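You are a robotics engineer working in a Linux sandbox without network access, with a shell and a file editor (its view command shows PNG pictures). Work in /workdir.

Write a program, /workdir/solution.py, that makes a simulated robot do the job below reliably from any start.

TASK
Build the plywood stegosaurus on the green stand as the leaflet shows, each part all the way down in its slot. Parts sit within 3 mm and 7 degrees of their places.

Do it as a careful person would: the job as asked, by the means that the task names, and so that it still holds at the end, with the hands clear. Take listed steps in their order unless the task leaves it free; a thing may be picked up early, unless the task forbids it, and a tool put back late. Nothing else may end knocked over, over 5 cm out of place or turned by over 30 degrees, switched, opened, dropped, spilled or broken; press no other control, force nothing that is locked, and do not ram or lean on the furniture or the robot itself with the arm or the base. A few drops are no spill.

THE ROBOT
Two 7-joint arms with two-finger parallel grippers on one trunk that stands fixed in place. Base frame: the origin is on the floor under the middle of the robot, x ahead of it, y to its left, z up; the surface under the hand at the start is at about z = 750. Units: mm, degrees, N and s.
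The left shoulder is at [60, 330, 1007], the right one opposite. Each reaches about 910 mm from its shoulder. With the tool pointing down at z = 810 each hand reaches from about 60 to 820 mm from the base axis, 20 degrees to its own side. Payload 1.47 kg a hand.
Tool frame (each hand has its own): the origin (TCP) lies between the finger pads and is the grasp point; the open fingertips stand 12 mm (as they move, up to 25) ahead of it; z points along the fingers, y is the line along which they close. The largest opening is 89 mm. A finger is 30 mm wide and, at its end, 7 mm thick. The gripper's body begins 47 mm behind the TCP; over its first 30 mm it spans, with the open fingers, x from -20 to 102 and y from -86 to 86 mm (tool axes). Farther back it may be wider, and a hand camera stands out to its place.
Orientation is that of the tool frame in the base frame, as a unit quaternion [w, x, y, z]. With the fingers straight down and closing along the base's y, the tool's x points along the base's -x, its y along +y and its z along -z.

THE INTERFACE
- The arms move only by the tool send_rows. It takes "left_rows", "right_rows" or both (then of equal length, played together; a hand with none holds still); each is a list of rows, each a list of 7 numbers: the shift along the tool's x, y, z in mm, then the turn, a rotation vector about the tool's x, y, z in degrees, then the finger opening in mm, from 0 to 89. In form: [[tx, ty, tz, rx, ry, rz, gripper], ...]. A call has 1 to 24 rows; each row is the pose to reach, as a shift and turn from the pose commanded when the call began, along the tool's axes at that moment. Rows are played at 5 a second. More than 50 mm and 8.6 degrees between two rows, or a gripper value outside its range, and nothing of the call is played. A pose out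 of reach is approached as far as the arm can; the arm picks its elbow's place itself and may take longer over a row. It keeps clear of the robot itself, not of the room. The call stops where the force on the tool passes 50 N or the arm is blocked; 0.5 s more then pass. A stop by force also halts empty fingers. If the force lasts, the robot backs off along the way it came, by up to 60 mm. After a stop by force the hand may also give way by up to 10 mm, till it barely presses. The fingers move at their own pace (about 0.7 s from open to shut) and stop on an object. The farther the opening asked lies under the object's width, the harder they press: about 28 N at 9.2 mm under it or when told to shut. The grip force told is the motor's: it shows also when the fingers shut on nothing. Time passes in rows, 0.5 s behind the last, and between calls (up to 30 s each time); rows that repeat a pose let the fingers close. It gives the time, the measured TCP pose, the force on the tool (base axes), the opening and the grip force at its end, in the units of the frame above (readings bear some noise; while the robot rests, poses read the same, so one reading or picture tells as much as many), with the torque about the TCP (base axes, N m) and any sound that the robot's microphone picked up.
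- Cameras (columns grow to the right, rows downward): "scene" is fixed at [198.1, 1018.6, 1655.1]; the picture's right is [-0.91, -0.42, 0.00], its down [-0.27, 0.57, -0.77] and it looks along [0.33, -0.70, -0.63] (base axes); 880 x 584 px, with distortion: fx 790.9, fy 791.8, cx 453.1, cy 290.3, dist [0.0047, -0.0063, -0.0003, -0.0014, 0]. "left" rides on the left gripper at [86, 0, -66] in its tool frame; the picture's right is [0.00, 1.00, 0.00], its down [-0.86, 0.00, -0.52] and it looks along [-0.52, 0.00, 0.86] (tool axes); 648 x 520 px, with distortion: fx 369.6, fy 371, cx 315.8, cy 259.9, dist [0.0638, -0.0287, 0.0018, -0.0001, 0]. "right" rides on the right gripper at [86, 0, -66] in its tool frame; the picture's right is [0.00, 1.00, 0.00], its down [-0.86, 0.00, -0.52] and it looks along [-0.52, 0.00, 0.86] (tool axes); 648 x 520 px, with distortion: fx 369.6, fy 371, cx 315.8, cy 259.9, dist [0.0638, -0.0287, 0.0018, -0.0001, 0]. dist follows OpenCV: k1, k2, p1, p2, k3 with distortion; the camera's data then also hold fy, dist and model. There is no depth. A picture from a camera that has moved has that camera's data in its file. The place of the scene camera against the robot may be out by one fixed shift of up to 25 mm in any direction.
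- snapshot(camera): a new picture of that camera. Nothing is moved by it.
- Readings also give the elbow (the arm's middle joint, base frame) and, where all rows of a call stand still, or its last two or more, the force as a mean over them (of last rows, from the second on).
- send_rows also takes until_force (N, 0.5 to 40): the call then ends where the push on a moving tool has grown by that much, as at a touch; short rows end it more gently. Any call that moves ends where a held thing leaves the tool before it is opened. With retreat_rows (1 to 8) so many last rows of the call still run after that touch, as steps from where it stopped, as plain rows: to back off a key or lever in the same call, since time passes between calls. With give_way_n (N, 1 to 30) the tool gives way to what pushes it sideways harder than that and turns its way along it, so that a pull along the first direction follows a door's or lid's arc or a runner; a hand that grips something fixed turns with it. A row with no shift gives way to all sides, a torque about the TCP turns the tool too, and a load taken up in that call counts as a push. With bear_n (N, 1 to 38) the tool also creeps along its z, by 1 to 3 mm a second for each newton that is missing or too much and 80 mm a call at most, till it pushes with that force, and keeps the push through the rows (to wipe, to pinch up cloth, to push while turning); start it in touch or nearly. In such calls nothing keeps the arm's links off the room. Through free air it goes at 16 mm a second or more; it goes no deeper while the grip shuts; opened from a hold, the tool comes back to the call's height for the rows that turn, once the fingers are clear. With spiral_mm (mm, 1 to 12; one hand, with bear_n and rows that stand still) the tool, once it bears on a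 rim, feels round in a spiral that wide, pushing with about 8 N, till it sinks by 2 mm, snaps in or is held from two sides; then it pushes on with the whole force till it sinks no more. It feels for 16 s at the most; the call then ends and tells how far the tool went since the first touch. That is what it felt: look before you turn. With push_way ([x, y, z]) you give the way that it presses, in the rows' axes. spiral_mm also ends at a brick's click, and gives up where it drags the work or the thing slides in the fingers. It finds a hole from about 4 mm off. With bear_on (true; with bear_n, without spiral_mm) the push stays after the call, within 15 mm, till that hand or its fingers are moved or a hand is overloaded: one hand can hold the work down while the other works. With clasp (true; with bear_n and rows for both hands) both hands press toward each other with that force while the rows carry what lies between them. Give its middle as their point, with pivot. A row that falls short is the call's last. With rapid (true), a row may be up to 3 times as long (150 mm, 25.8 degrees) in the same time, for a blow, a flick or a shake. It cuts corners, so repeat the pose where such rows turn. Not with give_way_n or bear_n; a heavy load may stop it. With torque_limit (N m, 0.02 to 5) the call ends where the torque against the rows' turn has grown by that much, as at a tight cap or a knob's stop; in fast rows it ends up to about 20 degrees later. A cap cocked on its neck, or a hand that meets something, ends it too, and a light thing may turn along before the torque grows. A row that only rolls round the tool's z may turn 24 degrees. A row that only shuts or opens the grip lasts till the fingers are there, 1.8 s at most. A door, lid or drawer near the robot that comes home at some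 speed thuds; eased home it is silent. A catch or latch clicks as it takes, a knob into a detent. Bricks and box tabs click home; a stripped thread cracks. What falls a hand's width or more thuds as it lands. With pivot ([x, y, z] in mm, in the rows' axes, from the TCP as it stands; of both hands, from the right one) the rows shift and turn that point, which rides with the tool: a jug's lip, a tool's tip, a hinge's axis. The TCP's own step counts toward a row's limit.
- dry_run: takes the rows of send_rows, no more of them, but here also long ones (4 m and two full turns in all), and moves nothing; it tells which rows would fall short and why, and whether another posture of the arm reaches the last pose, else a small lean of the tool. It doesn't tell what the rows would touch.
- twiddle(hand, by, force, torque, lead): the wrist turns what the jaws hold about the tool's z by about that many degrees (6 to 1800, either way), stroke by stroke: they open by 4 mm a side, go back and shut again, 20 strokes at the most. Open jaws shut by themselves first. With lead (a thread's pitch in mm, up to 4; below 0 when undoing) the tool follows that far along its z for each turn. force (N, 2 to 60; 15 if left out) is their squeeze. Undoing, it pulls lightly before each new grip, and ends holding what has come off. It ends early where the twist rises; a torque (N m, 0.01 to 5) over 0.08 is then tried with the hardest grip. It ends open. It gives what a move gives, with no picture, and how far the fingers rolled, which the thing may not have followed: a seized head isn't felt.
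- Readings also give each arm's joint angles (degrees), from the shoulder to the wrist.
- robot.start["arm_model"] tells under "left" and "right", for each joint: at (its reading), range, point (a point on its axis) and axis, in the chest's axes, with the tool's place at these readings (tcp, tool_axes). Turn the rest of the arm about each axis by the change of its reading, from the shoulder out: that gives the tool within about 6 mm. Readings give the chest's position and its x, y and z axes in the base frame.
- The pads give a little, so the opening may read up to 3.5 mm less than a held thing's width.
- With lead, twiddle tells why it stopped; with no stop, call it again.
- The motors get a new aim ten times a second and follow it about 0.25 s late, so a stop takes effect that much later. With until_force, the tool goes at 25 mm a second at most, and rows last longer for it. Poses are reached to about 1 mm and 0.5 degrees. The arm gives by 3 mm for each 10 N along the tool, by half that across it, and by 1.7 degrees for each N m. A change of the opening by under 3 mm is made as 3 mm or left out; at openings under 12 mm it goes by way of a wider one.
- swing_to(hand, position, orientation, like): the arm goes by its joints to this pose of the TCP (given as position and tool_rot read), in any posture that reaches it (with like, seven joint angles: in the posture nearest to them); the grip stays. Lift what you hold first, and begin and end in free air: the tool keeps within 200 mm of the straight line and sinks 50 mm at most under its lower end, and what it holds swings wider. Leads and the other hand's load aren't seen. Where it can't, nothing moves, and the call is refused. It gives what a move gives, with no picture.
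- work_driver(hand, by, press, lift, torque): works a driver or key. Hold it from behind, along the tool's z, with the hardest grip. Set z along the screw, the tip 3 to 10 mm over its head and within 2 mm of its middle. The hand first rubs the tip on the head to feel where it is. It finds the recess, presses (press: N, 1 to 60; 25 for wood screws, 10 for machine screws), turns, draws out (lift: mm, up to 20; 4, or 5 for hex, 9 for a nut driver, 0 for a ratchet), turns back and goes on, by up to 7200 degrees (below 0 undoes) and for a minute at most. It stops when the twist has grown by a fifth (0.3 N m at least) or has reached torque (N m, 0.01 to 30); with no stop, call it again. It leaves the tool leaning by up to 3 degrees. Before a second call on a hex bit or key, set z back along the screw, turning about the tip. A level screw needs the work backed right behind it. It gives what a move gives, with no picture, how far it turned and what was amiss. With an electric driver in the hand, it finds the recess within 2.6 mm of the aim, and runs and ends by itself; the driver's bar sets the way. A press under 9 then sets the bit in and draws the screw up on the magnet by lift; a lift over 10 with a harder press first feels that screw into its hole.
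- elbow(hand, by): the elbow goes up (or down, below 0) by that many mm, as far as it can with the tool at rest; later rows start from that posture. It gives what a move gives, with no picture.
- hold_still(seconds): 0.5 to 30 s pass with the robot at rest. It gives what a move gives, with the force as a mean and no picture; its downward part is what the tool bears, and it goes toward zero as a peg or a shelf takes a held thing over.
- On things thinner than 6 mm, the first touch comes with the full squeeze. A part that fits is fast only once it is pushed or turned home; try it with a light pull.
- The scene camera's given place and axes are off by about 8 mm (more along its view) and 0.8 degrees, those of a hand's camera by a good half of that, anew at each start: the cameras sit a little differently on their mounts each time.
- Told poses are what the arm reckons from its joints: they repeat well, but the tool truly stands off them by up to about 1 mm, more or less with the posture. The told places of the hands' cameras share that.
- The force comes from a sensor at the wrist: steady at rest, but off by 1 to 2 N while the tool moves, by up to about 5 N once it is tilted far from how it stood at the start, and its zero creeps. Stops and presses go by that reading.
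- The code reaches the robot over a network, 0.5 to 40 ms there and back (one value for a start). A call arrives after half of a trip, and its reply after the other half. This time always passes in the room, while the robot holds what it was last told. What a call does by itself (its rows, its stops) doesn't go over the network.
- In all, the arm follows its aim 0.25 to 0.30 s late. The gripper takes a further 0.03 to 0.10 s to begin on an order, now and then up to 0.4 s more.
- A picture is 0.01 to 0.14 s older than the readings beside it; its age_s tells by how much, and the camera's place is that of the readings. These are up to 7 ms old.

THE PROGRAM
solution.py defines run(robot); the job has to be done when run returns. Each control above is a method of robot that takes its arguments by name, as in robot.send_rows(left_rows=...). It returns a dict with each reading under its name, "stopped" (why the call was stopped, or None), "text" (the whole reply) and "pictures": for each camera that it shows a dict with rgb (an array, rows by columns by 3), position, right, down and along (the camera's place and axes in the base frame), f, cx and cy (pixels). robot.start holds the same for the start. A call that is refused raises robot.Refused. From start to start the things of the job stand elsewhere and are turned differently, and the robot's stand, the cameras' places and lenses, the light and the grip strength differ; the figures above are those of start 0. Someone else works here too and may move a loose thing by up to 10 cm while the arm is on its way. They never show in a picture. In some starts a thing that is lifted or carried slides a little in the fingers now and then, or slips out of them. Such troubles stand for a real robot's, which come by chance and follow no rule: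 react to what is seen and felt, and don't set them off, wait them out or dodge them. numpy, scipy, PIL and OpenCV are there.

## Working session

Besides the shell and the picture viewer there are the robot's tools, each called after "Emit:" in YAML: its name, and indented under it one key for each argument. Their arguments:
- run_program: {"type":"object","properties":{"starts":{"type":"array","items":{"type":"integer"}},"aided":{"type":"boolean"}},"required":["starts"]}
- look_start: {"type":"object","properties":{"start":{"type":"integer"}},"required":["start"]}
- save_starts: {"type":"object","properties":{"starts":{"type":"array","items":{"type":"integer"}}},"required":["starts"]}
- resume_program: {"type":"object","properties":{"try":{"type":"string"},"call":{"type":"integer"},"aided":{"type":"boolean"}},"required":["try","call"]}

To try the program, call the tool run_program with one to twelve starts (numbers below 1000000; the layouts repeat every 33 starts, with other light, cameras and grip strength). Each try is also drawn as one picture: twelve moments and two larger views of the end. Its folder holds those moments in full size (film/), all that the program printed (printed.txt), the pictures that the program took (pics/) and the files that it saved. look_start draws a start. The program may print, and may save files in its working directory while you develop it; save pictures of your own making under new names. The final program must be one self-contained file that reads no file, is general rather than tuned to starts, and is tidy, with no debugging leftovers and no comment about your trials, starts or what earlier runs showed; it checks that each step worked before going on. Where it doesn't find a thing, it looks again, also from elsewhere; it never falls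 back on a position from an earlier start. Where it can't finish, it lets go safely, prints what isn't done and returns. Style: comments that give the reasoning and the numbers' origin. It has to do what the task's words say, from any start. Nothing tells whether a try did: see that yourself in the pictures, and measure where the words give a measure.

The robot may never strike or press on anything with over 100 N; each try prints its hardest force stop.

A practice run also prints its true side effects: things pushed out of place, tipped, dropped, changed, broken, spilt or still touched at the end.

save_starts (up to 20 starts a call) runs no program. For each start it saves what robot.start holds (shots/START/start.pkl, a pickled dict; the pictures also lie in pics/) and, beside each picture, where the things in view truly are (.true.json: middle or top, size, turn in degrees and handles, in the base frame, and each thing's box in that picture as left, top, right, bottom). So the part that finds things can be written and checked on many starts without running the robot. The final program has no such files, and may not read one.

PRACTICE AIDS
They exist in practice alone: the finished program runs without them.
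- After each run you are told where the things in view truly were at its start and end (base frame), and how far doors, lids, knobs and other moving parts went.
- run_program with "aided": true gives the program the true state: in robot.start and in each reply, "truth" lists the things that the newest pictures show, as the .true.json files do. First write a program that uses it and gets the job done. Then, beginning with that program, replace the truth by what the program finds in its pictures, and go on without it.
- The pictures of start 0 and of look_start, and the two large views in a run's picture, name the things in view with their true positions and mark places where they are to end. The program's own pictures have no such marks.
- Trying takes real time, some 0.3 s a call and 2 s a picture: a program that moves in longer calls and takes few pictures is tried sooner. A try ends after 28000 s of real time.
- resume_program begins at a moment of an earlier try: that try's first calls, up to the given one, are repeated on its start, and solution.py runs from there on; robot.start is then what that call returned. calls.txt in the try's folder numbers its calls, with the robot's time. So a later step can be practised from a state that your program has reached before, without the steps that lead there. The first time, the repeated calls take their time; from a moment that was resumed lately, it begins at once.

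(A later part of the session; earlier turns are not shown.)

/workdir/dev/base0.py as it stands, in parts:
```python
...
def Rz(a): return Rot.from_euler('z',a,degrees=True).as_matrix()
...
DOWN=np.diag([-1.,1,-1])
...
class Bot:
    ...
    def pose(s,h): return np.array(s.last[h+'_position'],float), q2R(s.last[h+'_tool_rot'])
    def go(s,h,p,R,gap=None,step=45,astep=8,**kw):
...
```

View /workdir/pics/a.png

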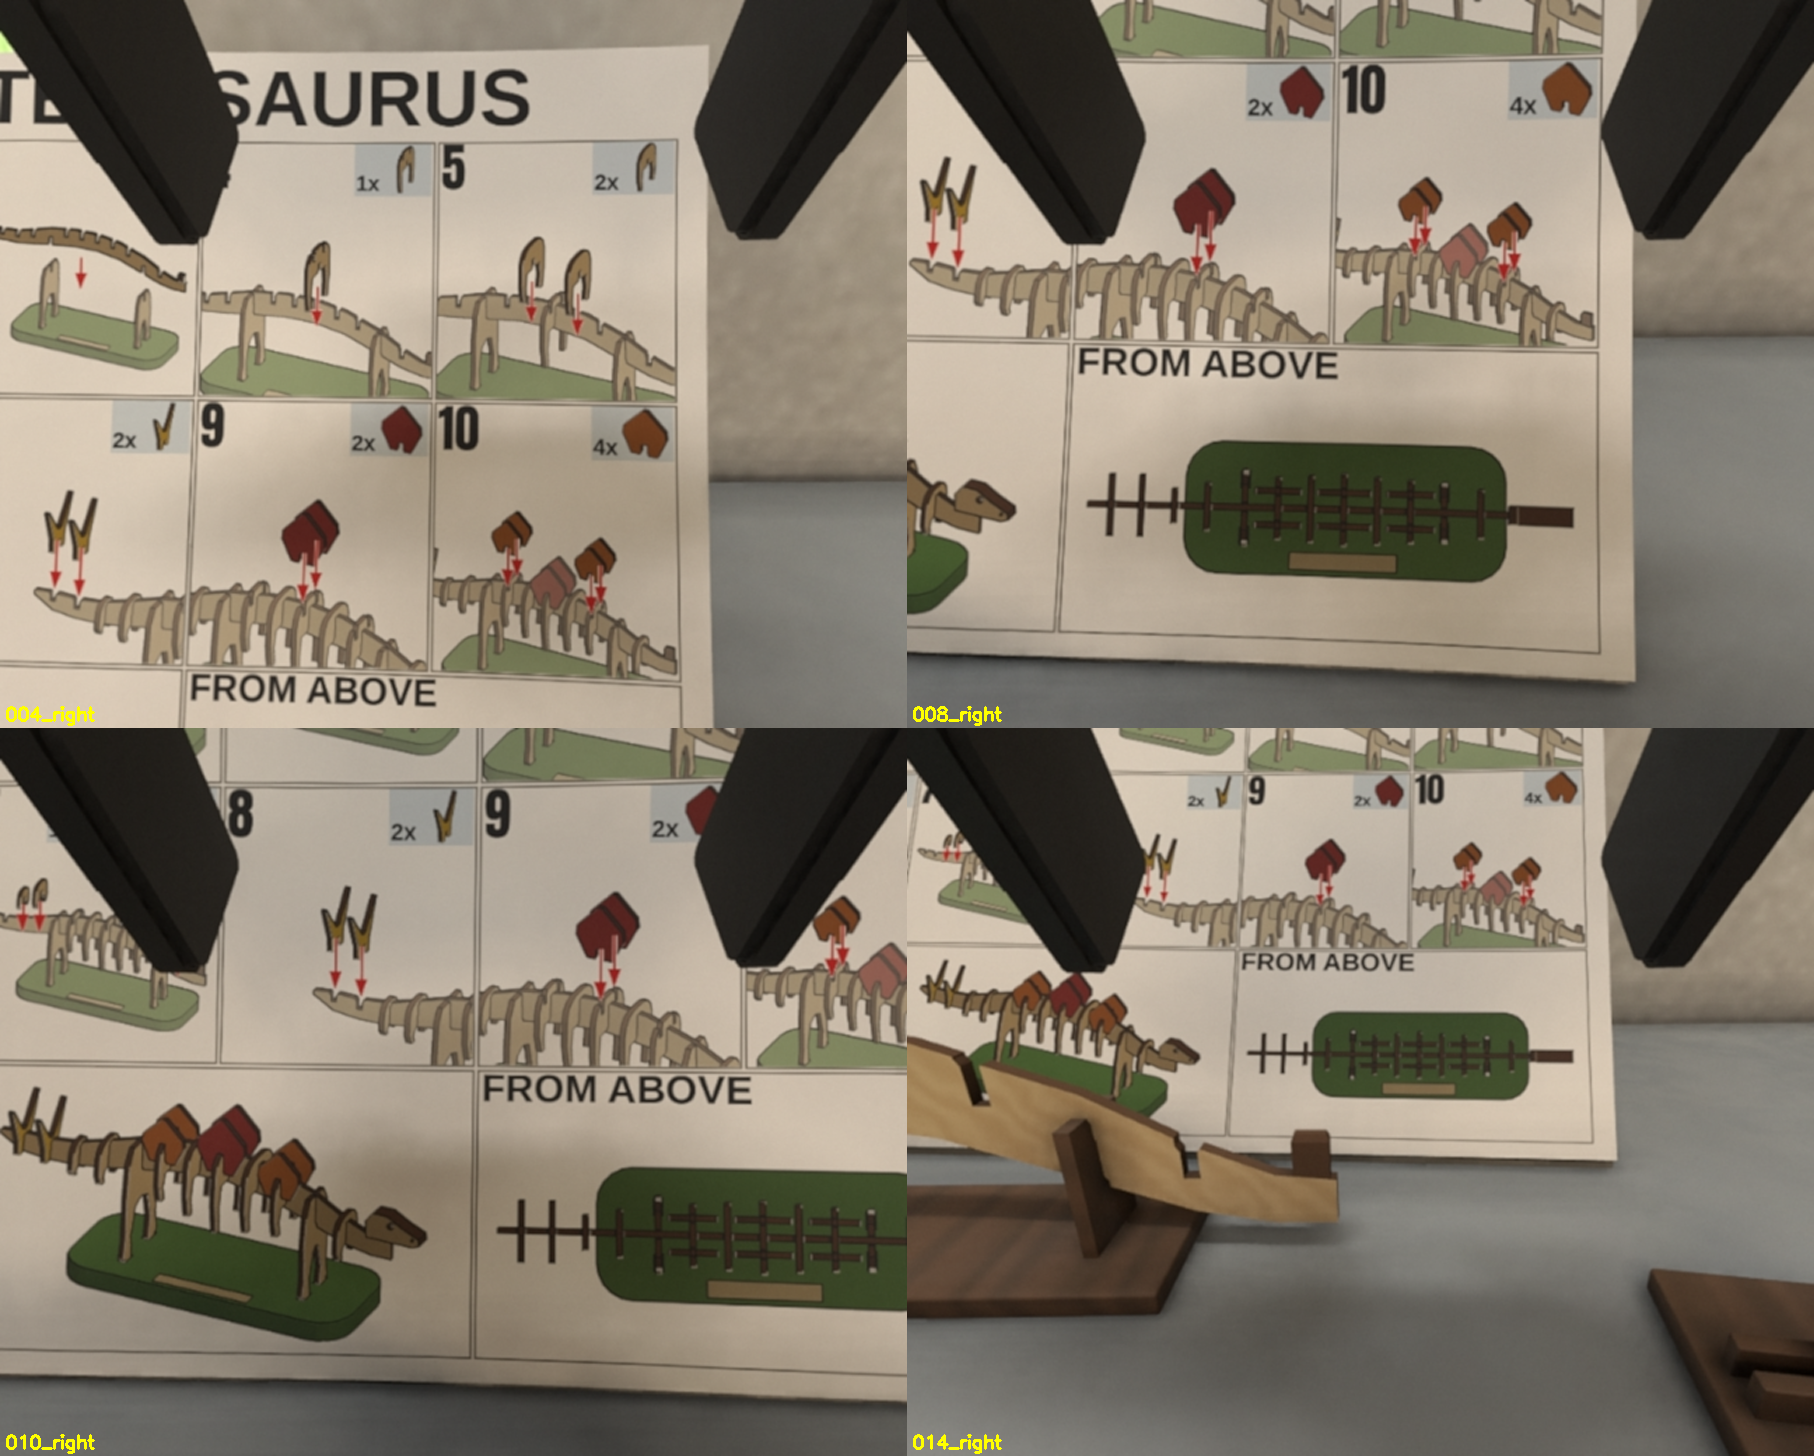

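View /workdir/pics/b.png

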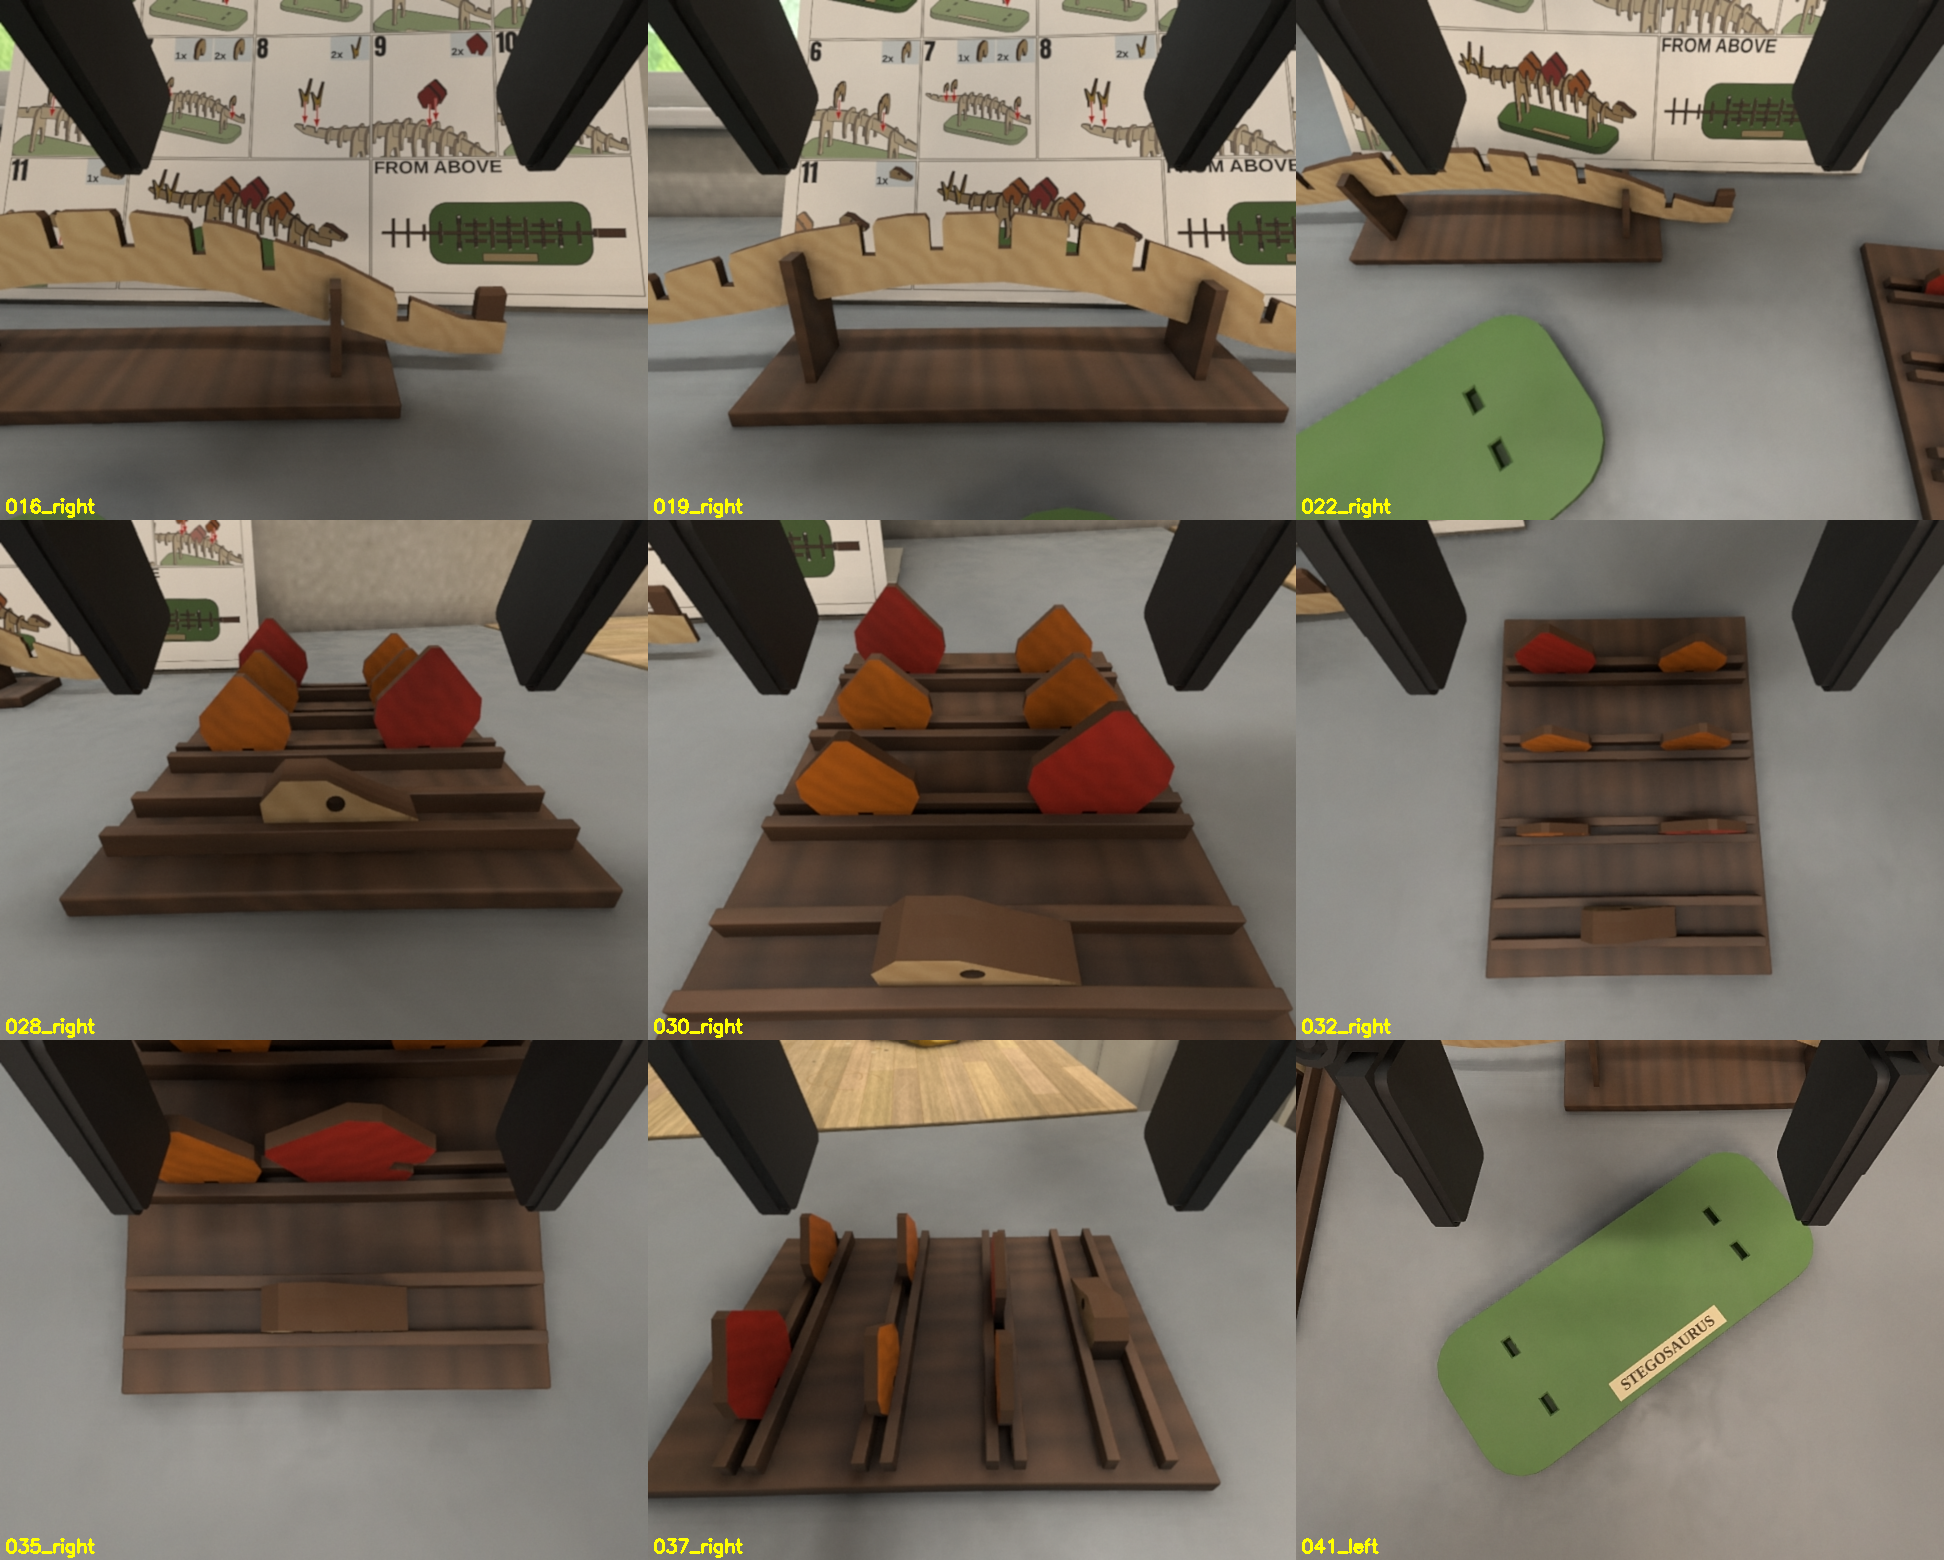

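View /workdir/pics/c.png

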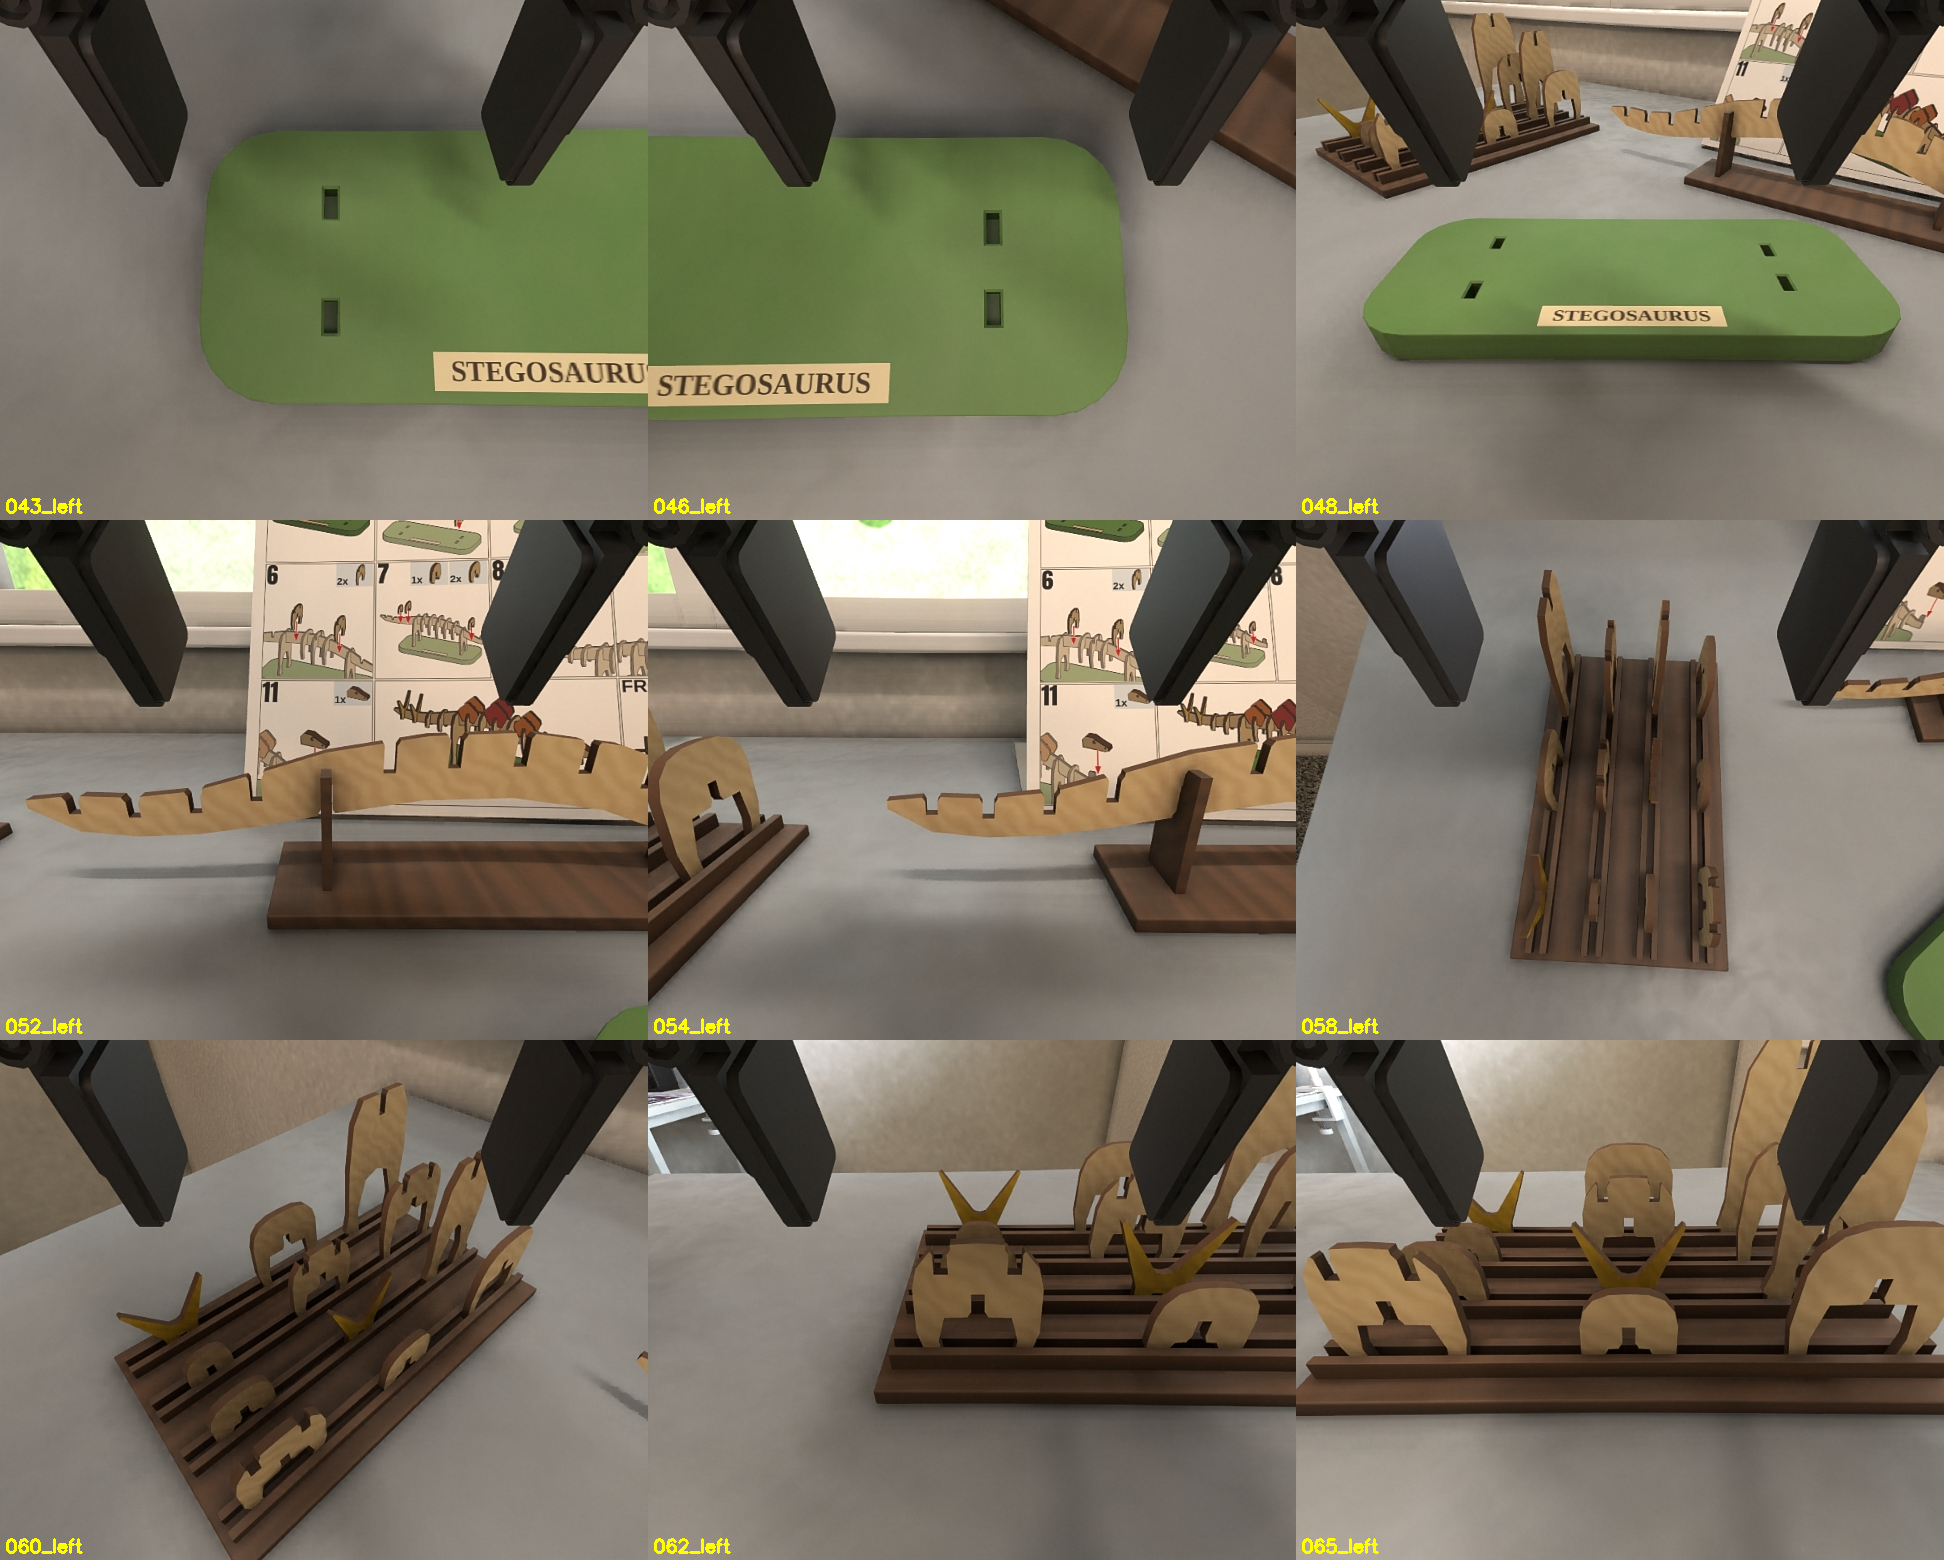

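View /workdir/pics/d.png

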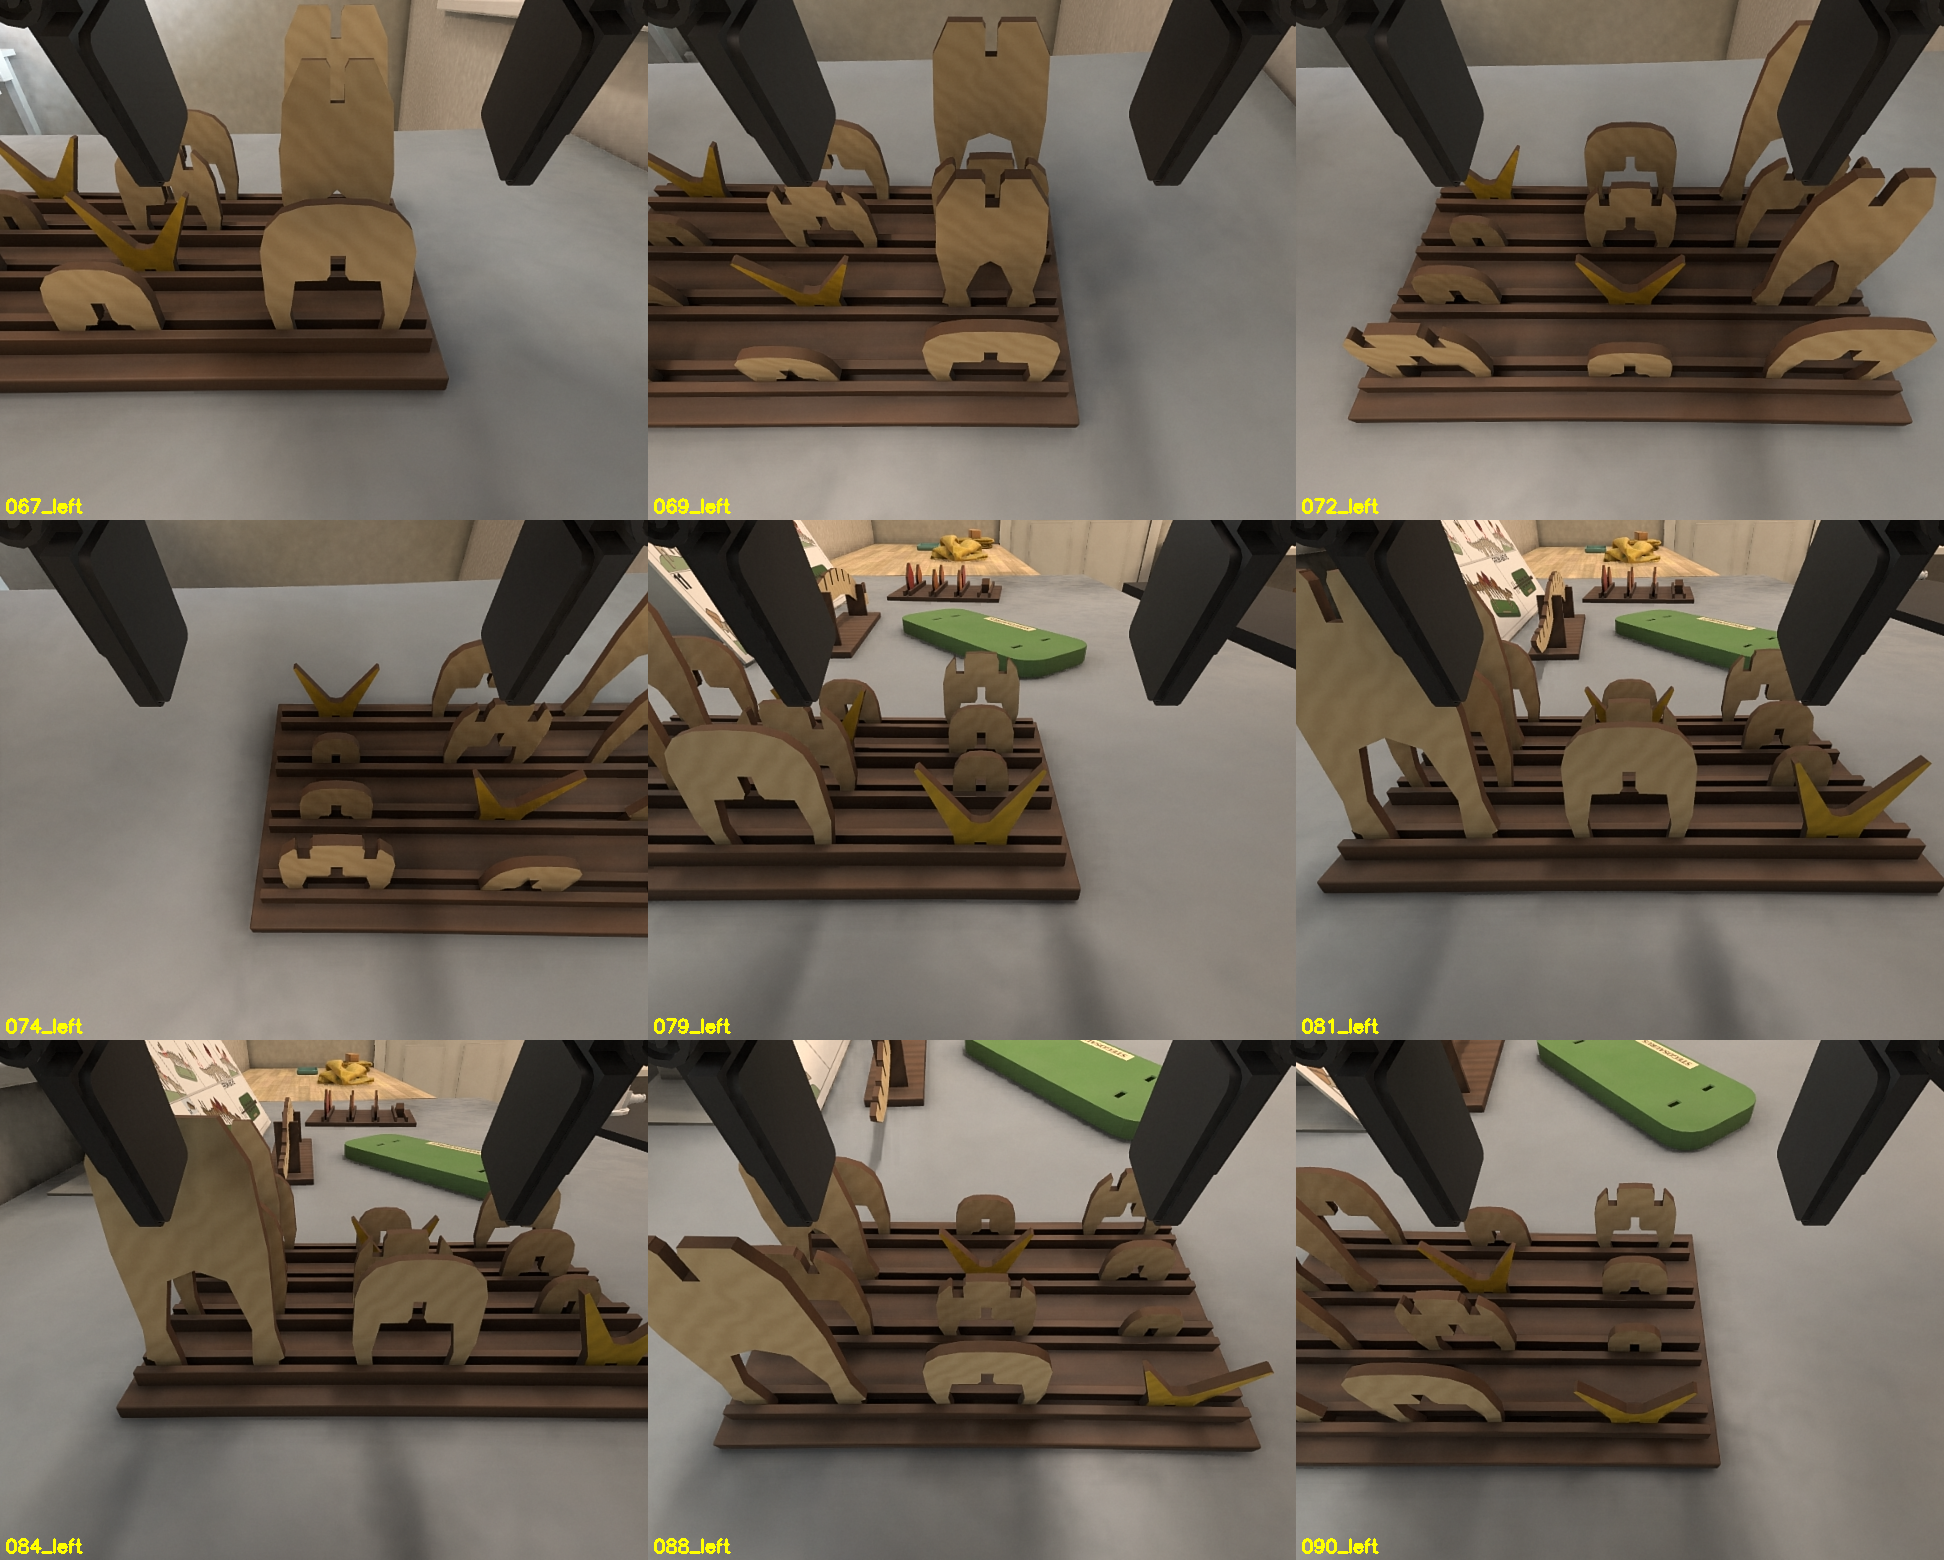

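```bash
cd /workdir; cat dev/base0.py > solution.py; cat >> solution.py <<'EOF'
def run(robot):
    b=Bot(robot)
    def rep(tag):
        r=b.last; print(tag,r['left_position'],r['left_contact_force'],r['left_wrist_torque'],r['left_finger_gap'],r['left_gripper_force'],r['stopped'])
    for g in (89,40,16,0):
        b.go('left',[420,330,800],DOWN,gap=g); b.go('left',[420,330,800],DOWN,gap=g)
        b.go('left',[420,330,755],DOWN,step=3,until_force=3); rep('touch %d'%g)
        if g==89: print(b.last['text'])
        b.last=robot.hold_still(seconds=0.5); rep('  after')
        b.go('left',[420,330,800],DOWN)
    C=np.array([561,109,0.]);u=Rz(-54)@[1,0,0];n=Rz(-54)@[0,1,0]
    R=Rz(-54)@Rz(90)@DOWN
    p=C-90*u+85*n
    b.go('left',p+[0,0,830],R)
    b.go('left',p+[0,0,780],R,step=15); rep('down')
    piv=C+70*u
    for a in range(10,101,10):
        b.go('left',piv+Rz(a)@(p-piv)+[0,0,780],R,step=8); rep('push')
    b.go('left',b.pose('left')[0]+[0,0,200],R)
    robot.snapshot(camera='scene')
EOF
```

```text
(no output)
```

Emit:
run_program:
  starts: [0]

```text
start 0: the program ran to its end; ended at 47 s after 34 calls; force stops 0; side effects: none; picture: runs/006_start0/film.png
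truly, at the start (base frame, mm): model stand middle [561.0, 109.0, 760.0], turned -54.0 degrees; hind leg frame middle [769.0, 478.0, 815.0], turned -3.0 degrees; foreleg frame middle [765.0, 398.0, 808.0], turned -3.0 degrees; short rib middle [579.0, 368.0, 787.0], turned -3.0 degrees; small back plate middle [588.0, -224.0, 779.0], turned -98.0 degrees; small back plate middle [627.0, -310.0, 779.0], turned -98.0 degrees; plain rib middle [678.0, 483.0, 790.0], turned -3.0 degrees; long rib middle [767.0, 438.0, 796.0], turned -3.0 degrees; large back plate middle [577.0, -304.0, 784.0], turned -98.0 degrees; large back plate middle [687.0, -238.0, 784.0], turned -98.0 degrees; plain rib middle [762.0, 358.0, 790.0], turned -3.0 degrees; short rib middle [675.0, 443.0, 787.0], turned -3.0 degrees; small back plate middle [638.0, -231.0, 779.0], turned -98.0 degrees; small back plate middle [676.0, -317.0, 779.0], turned -98.0 degrees; wide bone ring middle [581.0, 408.0, 777.0], turned -3.0 degrees; wide bone ring middle [671.0, 363.0, 777.0], turned -3.0 degrees
truly, at the end (base frame, mm): model stand middle [420.0, -75.0, 760.0], turned -11.0 degrees; hind leg frame middle [769.0, 478.0, 815.0], turned -3.0 degrees; foreleg frame middle [765.0, 398.0, 808.0], turned -3.0 degrees; short rib middle [579.0, 368.0, 787.0], turned -3.0 degrees; small back plate middle [588.0, -224.0, 779.0], turned -98.0 degrees; small back plate middle [627.0, -310.0, 779.0], turned -98.0 degrees; plain rib middle [678.0, 483.0, 790.0], turned -3.0 degrees; long rib middle [767.0, 438.0, 796.0], turned -3.0 degrees; large back plate middle [577.0, -304.0, 784.0], turned -98.0 degrees; large back plate middle [687.0, -238.0, 784.0], turned -98.0 degrees; plain rib middle [762.0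, 358.0, 790.0], turned -3.0 degrees; short rib middle [675.0, 443.0, 787.0], turned -3.0 degrees; small back plate middle [638.0, -231.0, 779.0], turned -98.0 degrees; small back plate middle [676.0, -317.0, 779.0], turned -98.0 degrees; wide bone ring middle [581.0, 408.0, 777.0], turned -3.0 degrees; wide bone ring middle [671.0, 363.0, 777.0], turned -3.0 degrees
s far along as the tool got
  after [419.5, 330.5, 774.5] [0.0, 0.0, 0.8] [-0.04, -0.01, 0.0] 0.0 22.7 None
left t 27.5 err [ 0.  -0.6 -0.3] [0.34 0.46 0.  ] None [84.1, -17.7, -87.4, 149.4, -31.6, 36.1, -156.5] []
left t 29.3 err [1.  0.  0.2] [-0.22 -0.07  0.11] None [143.5, -31.9, -127.8, 112.5, -32.1, 51.2, -111.4] []
left t 30.7 err [-0.6  0.2  0.7] [0.18 0.18 0.  ] None [146.4, -37.6, -131.8, 113.1, -38.6, 47.0, -107.4] []
down [576.3, 232.0, 780.7] [-0.3, 0.1, 0.1] [-0.02, -0.04, 0.0] 0.0 22.3 None
left t 32.0 err [-0.4 -0.4 -0.3] [-0.33 -0.11  0.  ] None [144.2, -33.1, -130.3, 120.4, -37.3, 42.9, -106.0] []
push [545.7, 224.3, 779.7] [-0.2, 0.4, 0.1] [-0.06, -0.04, -0.01] 0.0 22.6 None
left t 33.5 err [ 0.1  1.  -0.3] [0.22 0.07 0.  ] None [143.6, -29.2, -128.8, 126.0, -36.0, 40.7, -104.1] []
push [517.1, 213.3, 779.7] [0.1, 0.3, 0.6] [-0.04, 0.01, 0.0] 0.0 23.1 None
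left t 35.2 err [ 0.1 -0.9  0.4] [-0.11 -0.04 -0.11] None [142.6, -26.5, -125.8, 130.8, -35.4, 38.4, -101.3] []
push [490.7, 194.2, 780.4] [1.0, 0.2, 0.8] [0.05, -0.09, 0.01] 0.0 22.8 None
left t 36.6 err [-0.6  1.1 -0.6] [-0.07 -0.14 -0.11] None [142.8, -24.4, -123.5, 134.4, -35.1, 36.7, -97.8] []
push [466.9, 174.7, 779.4] [1.1, 2.1, 1.1] [0.0, -0.07, 0.01] 0.0 22.8 None
left t 38.1 err [ 0.6 -0.4  0.5] [0.47 0.03 0.  ] None [146.8, -23.1, -123.1, 135.3, -34.1, 36.7, -94.0] []
push [449.1, 147.9, 780.5] [0.5, 2.5, 0.4] [0.0, -0.01, -0.03] 0.0 22.5 None
left t 39.5 err [-0.  -0.6  0.3] [-0.14  0.07  0.22] None [149.6, -23.7, -122.0, 135.6, -34.5, 36.5, -89.6] []
push [434.1, 119.6, 780.3] [1.1, 2.0, 0.4] [-0.03, -0.03, 0.0] 0.0 23.4 None
left t 40.9 err [-0.5  1.3 -0.8] [-0.25  0.04 -0.25] None [155.1, -24.6, -123.5, 134.3, -35.0, 36.7, -85.8] []
push [424.4, 91.3, 779.2] [0.1, 3.2, 0.9] [0.03, -0.08, -0.02] 0.0 22.8 None
left t 42.4 err [ 0.9 -1.   0.6] [ 0.14 -0.07 -0.25] None [159.6, -28.8, -122.8, 130.0, -39.0, 40.4, -79.3] []
push [422.0, 57.6, 780.6] [0.0, 2.4, 0.3] [-0.03, 0.03, -0.03] 0.0 22.5 None
left t 43.8 err [-0.2  0.8 -0.8] [ 0.29 -0.15  0.36] None [163.5, -33.8, -122.4, 125.2, -43.1, 44.0, -73.6] []
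push [422.5, 27.9, 779.2] [0.0, 3.2, 0.7] [-0.02, 0.0, -0.04] 0.0 22.8 None
left t 45.4 err [ 0.5 -0.   0.8] [-0.32  0.26 -0.11] None [166.9, -39.7, -121.5, 118.9, -46.3, 48.2, -70.9] []
push [430.4, -3.7, 780.8] [-0.2, 2.0, -0.4] [0.02, -0.05, -0.02] 0.0 22.3 None
left t 46.9 err [-1.8 -1.3 -0.4] [-0.15 -0.29  0.11] None [149.0, -24.1, -96.2, 108.1, -25.6, 70.7, -82.8] []
```

```bash
cd /workdir; grep -v '^left t' runs/006_start0/printed.txt | head -34 | cut -c1-250;  grep '^left t' runs/006_start0/printed.txt | head -16 | cut -c1-150
```

```text
touch 89 [420.2, 329.6, 762.2] [-0.1, 0.2, 0.1] [-0.04, -0.01, 0.0] 88.7 0.1 stopped in row 15 (left hand): the force on the tool changed by as much as was asked; the commanded pose now lies on the row's line, as far along as the tool got
t: 6.7
left_position: [420.2, 329.6, 762.2]
left_tool_rot: [0.0, 0.0, 1.0, 0.0]
left_contact_force: [-0.1, 0.2, 0.1]
left_wrist_torque: [-0.04, -0.01, 0.0]
left_finger_gap: 88.7
left_gripper_force: 0.1
left_joint angles: [109.5, -14.8, -114.4, 150.3, -30.9, 26.8, -157.4]
left_elbow: [137.0, 404.0, 1285.0]
right_position: [480.6, -231.9, 1011.8]
right_tool_rot: [0.0, 0.0, 1.0, 0.001]
right_contact_force: [-0.2, 0.0, 0.0]
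right_wrist_torque: [0.0, -0.03, 0.01]
right_finger_gap: 88.7
right_gripper_force: 0.0
right_joint angles: [96.0, -32.6, -68.2, 117.2, -30.7, 78.0, -141.6]
right_elbow: [123.1, -465.0, 1264.1]
left joints allow a turn about the tool's z of: [40.0, -350.0]
chest position: [0.1, 0.1, 1006.8]
chest axes: [[1.0, 0.0, 0.0], [0.0, 1.0, 0.0], [0.0, 0.0, 1.0]]
stopped in row 15 (left hand): the force on the tool changed by as much as was asked; the commanded pose now lies on the row's line, as far along as the tool got
  after [420.2, 329.6, 762.3] [0.1, 0.1, 0.1] [-0.02, 0.01, 0.0] 88.7 0.0 None
touch 40 [420.0, 329.0, 774.6] [-0.3, 0.3, 1.3] [-0.07, -0.03, 0.0] 39.6 0.0 stopped in row 11 (left hand): the force on the tool changed by as much as was asked; the commanded pose now lies on the row's line, as far along as the tool got
  after [419.3, 330.0, 774.4] [-0.5, 0.2, 0.8] [-0.06, -0.06, 0.0] 39.6 0.3 None
touch 16 [419.6, 330.1, 775.4] [-1.1, 0.4, 2.2] [-0.05, -0.11, 0.01] 15.7 0.1 stopped in row 10 (left hand): the force on the tool changed by as much as was asked; the commanded pose now lies on the row's line, as far along as the tool got
  after [419.6, 330.3, 775.4] [-0.7, 0.3, 1.2] [-0.06, -0.12, -0.01] 15.7 0.1 None
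touch 0 [419.6, 330.4, 774.5] [-0.3, 0.1, 0.9] [-0.03, -0.01, -0.01] 0.0 23.2 stopped in row 11 (left hand): the force on the tool changed by as much as was asked; the commanded pose now lies on the row's line, as far along as the tool got
  after [419.5, 330.5, 774.5] [0.0, 0.0, 0.8] [-0.04, -0.01, 0.0] 0.0 22.7 None
down [576.3, 232.0, 780.7] [-0.3, 0.1, 0.1] [-0.02, -0.04, 0.0] 0.0 22.3 None
push [545.7, 224.3, 779.7] [-0.2, 0.4, 0.1] [-0.06, -0.04, -0.01] 0.0 22.6 None
push [517.1, 213.3, 779.7] [0.1, 0.3, 0.6] [-0.04, 0.01, 0.0] 0.0 23.1 None
push [490.7, 194.2, 780.4] [1.0, 0.2, 0.8] [0.05, -0.09, 0.01] 0.0 22.8 None
push [466.9, 174.7, 779.4] [1.1, 2.1, 1.1] [0.0, -0.07, 0.01] 0.0 22.8 None
left t 2.3 err [ 0.3  0.1 -0.4] [0. 0. 0.] None [58.3, -3.6, -59.1, 151.2, -6.0, 30.8, -175.6] []
left t 3.1 err [0.  0.2 0.7] [0. 0. 0.] None [58.1, -4.0, -59.0, 151.2, -6.6, 31.0, -175.2] []
left t 6.7 err [ 0.2 -0.4  7.2] [0. 0. 0.] stopped in row 15 (left hand): the force on the tool changed by as much as was asked; the commanded pose no
left t 8.5 err [-0.5 -0.5  0. ] [ 0.11 -0.23 -0.11] None [81.8, -15.7, -85.0, 150.2, -28.7, 34.4, -158.9] []
left t 9.7 err [0.2 0.9 0. ] [-0.23  0.34 -0.11] None [82.8, -15.9, -86.2, 149.7, -28.2, 35.0, -159.6] []
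left t 10.5 err [-0.3 -0.5  0.2] [ 0.11 -0.23  0.34] None [81.8, -15.7, -85.0, 150.2, -28.5, 34.3, -158.6] []
left t 13.3 err [ 0.  -1.  19.6] [ 0.   -0.11  0.  ] stopped in row 11 (left hand): the force on the tool changed by as much as was asked; the command
left t 15.1 err [ 0.8 -0.1 -0.4] [ 0.    0.   -0.11] None [83.6, -17.1, -87.1, 149.6, -30.7, 35.2, -157.5] []
left t 16.3 err [0.3 0.1 0.6] [0.   0.11 0.  ] None [82.8, -17.4, -86.3, 149.7, -30.8, 35.5, -157.4] []
left t 17.1 err [ 0.   0.  -0.5] [0.   0.11 0.  ] None [83.4, -17.2, -86.9, 149.7, -30.7, 35.3, -157.4] []
left t 19.7 err [-0.4  0.1 20.4] [0.   0.11 0.  ] stopped in row 10 (left hand): the force on the tool changed by as much as was asked; the commanded 
left t 21.5 err [ 0.6 -0.7  0.4] [ 0.   -0.34  0.  ] None [83.1, -18.6, -86.6, 149.7, -33.0, 35.7, -155.6] []
left t 22.2 err [-0.3  0.6 -1.1] [-0.23  0.23  0.11] None [83.9, -18.7, -87.7, 149.5, -32.7, 36.1, -156.1] []
left t 23.0 err [ 0.1 -0.6  0.7] [ 0.11 -0.34  0.11] None [82.7, -18.6, -86.3, 149.8, -33.1, 35.8, -155.6] []
left t 25.7 err [-0.4  0.4 19.5] [ 0.   -0.23  0.  ] stopped in row 11 (left hand): the force on the tool changed by as much as was asked; the command
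left t 27.5 err [ 0.  -0.6 -0.3] [0.34 0.46 0.  ] None [84.1, -17.7, -87.4, 149.4, -31.6, 36.1, -156.5] []
```

```bash
cd /workdir; cat > dev/base1.py <<'EOF'
import numpy as np, pickle, json
from scipy.spatial.transform import Rotation as Rot
def q2R(q): return Rot.from_quat([q[1],q[2],q[3],q[0]]).as_matrix()
def Rz(a): return Rot.from_euler('z',a,degrees=True).as_matrix()
def Ry(a): return Rot.from_euler('y',a,degrees=True).as_matrix()
def Rx(a): return Rot.from_euler('x',a,degrees=True).as_matrix()
DOWN=np.diag([-1.,1,-1])
CAMP=np.array([86.,0,-66])
class Bot:
    def __init__(s,robot):
        s.r=robot; s.last=robot.start; s.gap={'left':89,'right':89}
        s.cmd={h:s.pose(h) for h in s.gap}
    def pose(s,h): return np.array(s.last[h+'_position'],float), q2R(s.last[h+'_tool_rot'])
    def go(s,h,p,R=None,gap=None,step=45,astep=8,hold=0,tag='',**kw):
        if gap is not None: s.gap[h]=gap
        if R is None: R=s.cmd[h][1]
        p=np.array(p,float)
        while True:
            p0,R0=s.cmd[h]
            d=R0.T@(p-p0); w=Rot.from_matrix(R0.T@R).as_rotvec(degrees=True)
            n=max(1,int(np.ceil(max(np.linalg.norm(d)/step,np.linalg.norm(w)/astep)-1e-6)))
            ks=(list(range(1,n+1))+[n]*hold)[:24]
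            rows=[[*map(float,d*k/n),*map(float,w*k/n),s.gap[h]] for k in ks]
            s.last=s.r.send_rows(**{h+'_rows':rows},**kw)
            f=ks[-1]/n
            s.cmd[h]=(p0+R0@d*f,R0@Rot.from_rotvec(w*f,degrees=True).as_matrix())
            if n<=24 or s.last['stopped']: break
        p1,R1=s.pose(h)
        r=s.last
        print(tag,h,'t',r['t'],'p',p1,'err',np.round(p1-p,1),np.round(Rot.from_matrix(R1@R.T).as_rotvec(degrees=True),2),'F',r[h+'_contact_force'],'gap',r[h+'_finger_gap'],r[h+'_gripper_force'],r[h+'_joint angles'],(r['stopped'] or '')[:70])
        if r['stopped'] or np.linalg.norm(p1-p)>5: s.cmd[h]=(p1,R1)
        return s.last
    def look(s,h,target,dist,yaw,elev,**kw):
        R=Rz(yaw)@Ry(-(58.9-elev))@DOWN
        a=R@np.array([-0.517,0,0.856])
        c=np.array(target,float)-dist*a
        s.go(h,c-R@CAMP,R,**kw)
        return s.r.snapshot(camera=h)
EOF
cat dev/base1.py > solution.py; cat >> solution.py <<'EOF'
def run(robot):
    b=Bot(robot)
    b.go('right',[400,-380,1050],DOWN)
    P=np.array([470,100,950.])
    b.go('left',P+[0,0,40],DOWN)
    for d in [(0,0,0),(0,0,-10),(0,0,-20),(0.5,0,-20),(1,0,-20),(1.5,0,-20),(2,0,-20),(1.5,0,-20),(1,0,-20),(.5,0,-20),(0,0,-20),(0,.5,-20),(0,1,-20),(0,1.5,-20),(0,2,-20),(0,1.5,-20),(0,1,-20),(0,.5,-20),(0,0,-20),(0,0,-20),(0,0,-20),(0,0,-23),(0,0,-26),(0,0,-29),(0,0,-32),(0,0,-35),(0,0,-38),(0,0,-35),(0,0,-32),(0,0,-20),(0,0,-23),(0,0,-26),(0,0,-29),(0,0,-32)]:
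        b.go('left',P+d,DOWN,tag=str(d))
    for k in range(3):
        b.last=robot.hold_still(seconds=1); print(b.pose('left')[0])
    C=[561,109,770]
    for yaw,el,d in [(0,59,260),(0,85,230),(36,45,230),(36,75,200),(80,59,230),(126,70,230),(170,50,230),(216,59,220),(260,65,240)]:
        b.look('left',C,d,yaw,el)
    b.go('left',[450,300,1050],Rz(130)@DOWN)
    b.go('left',[450,400,1050],DOWN)
    for yaw,el,d in [(0,59,260),(0,85,230),(36,45,230),(36,75,200),(-10,40,230),(-54,70,230),(-100,50,230),(-144,59,220),(-180,65,240)]:
        b.look('right',C,d,yaw,el)
EOF
```

```text
(no output)
```

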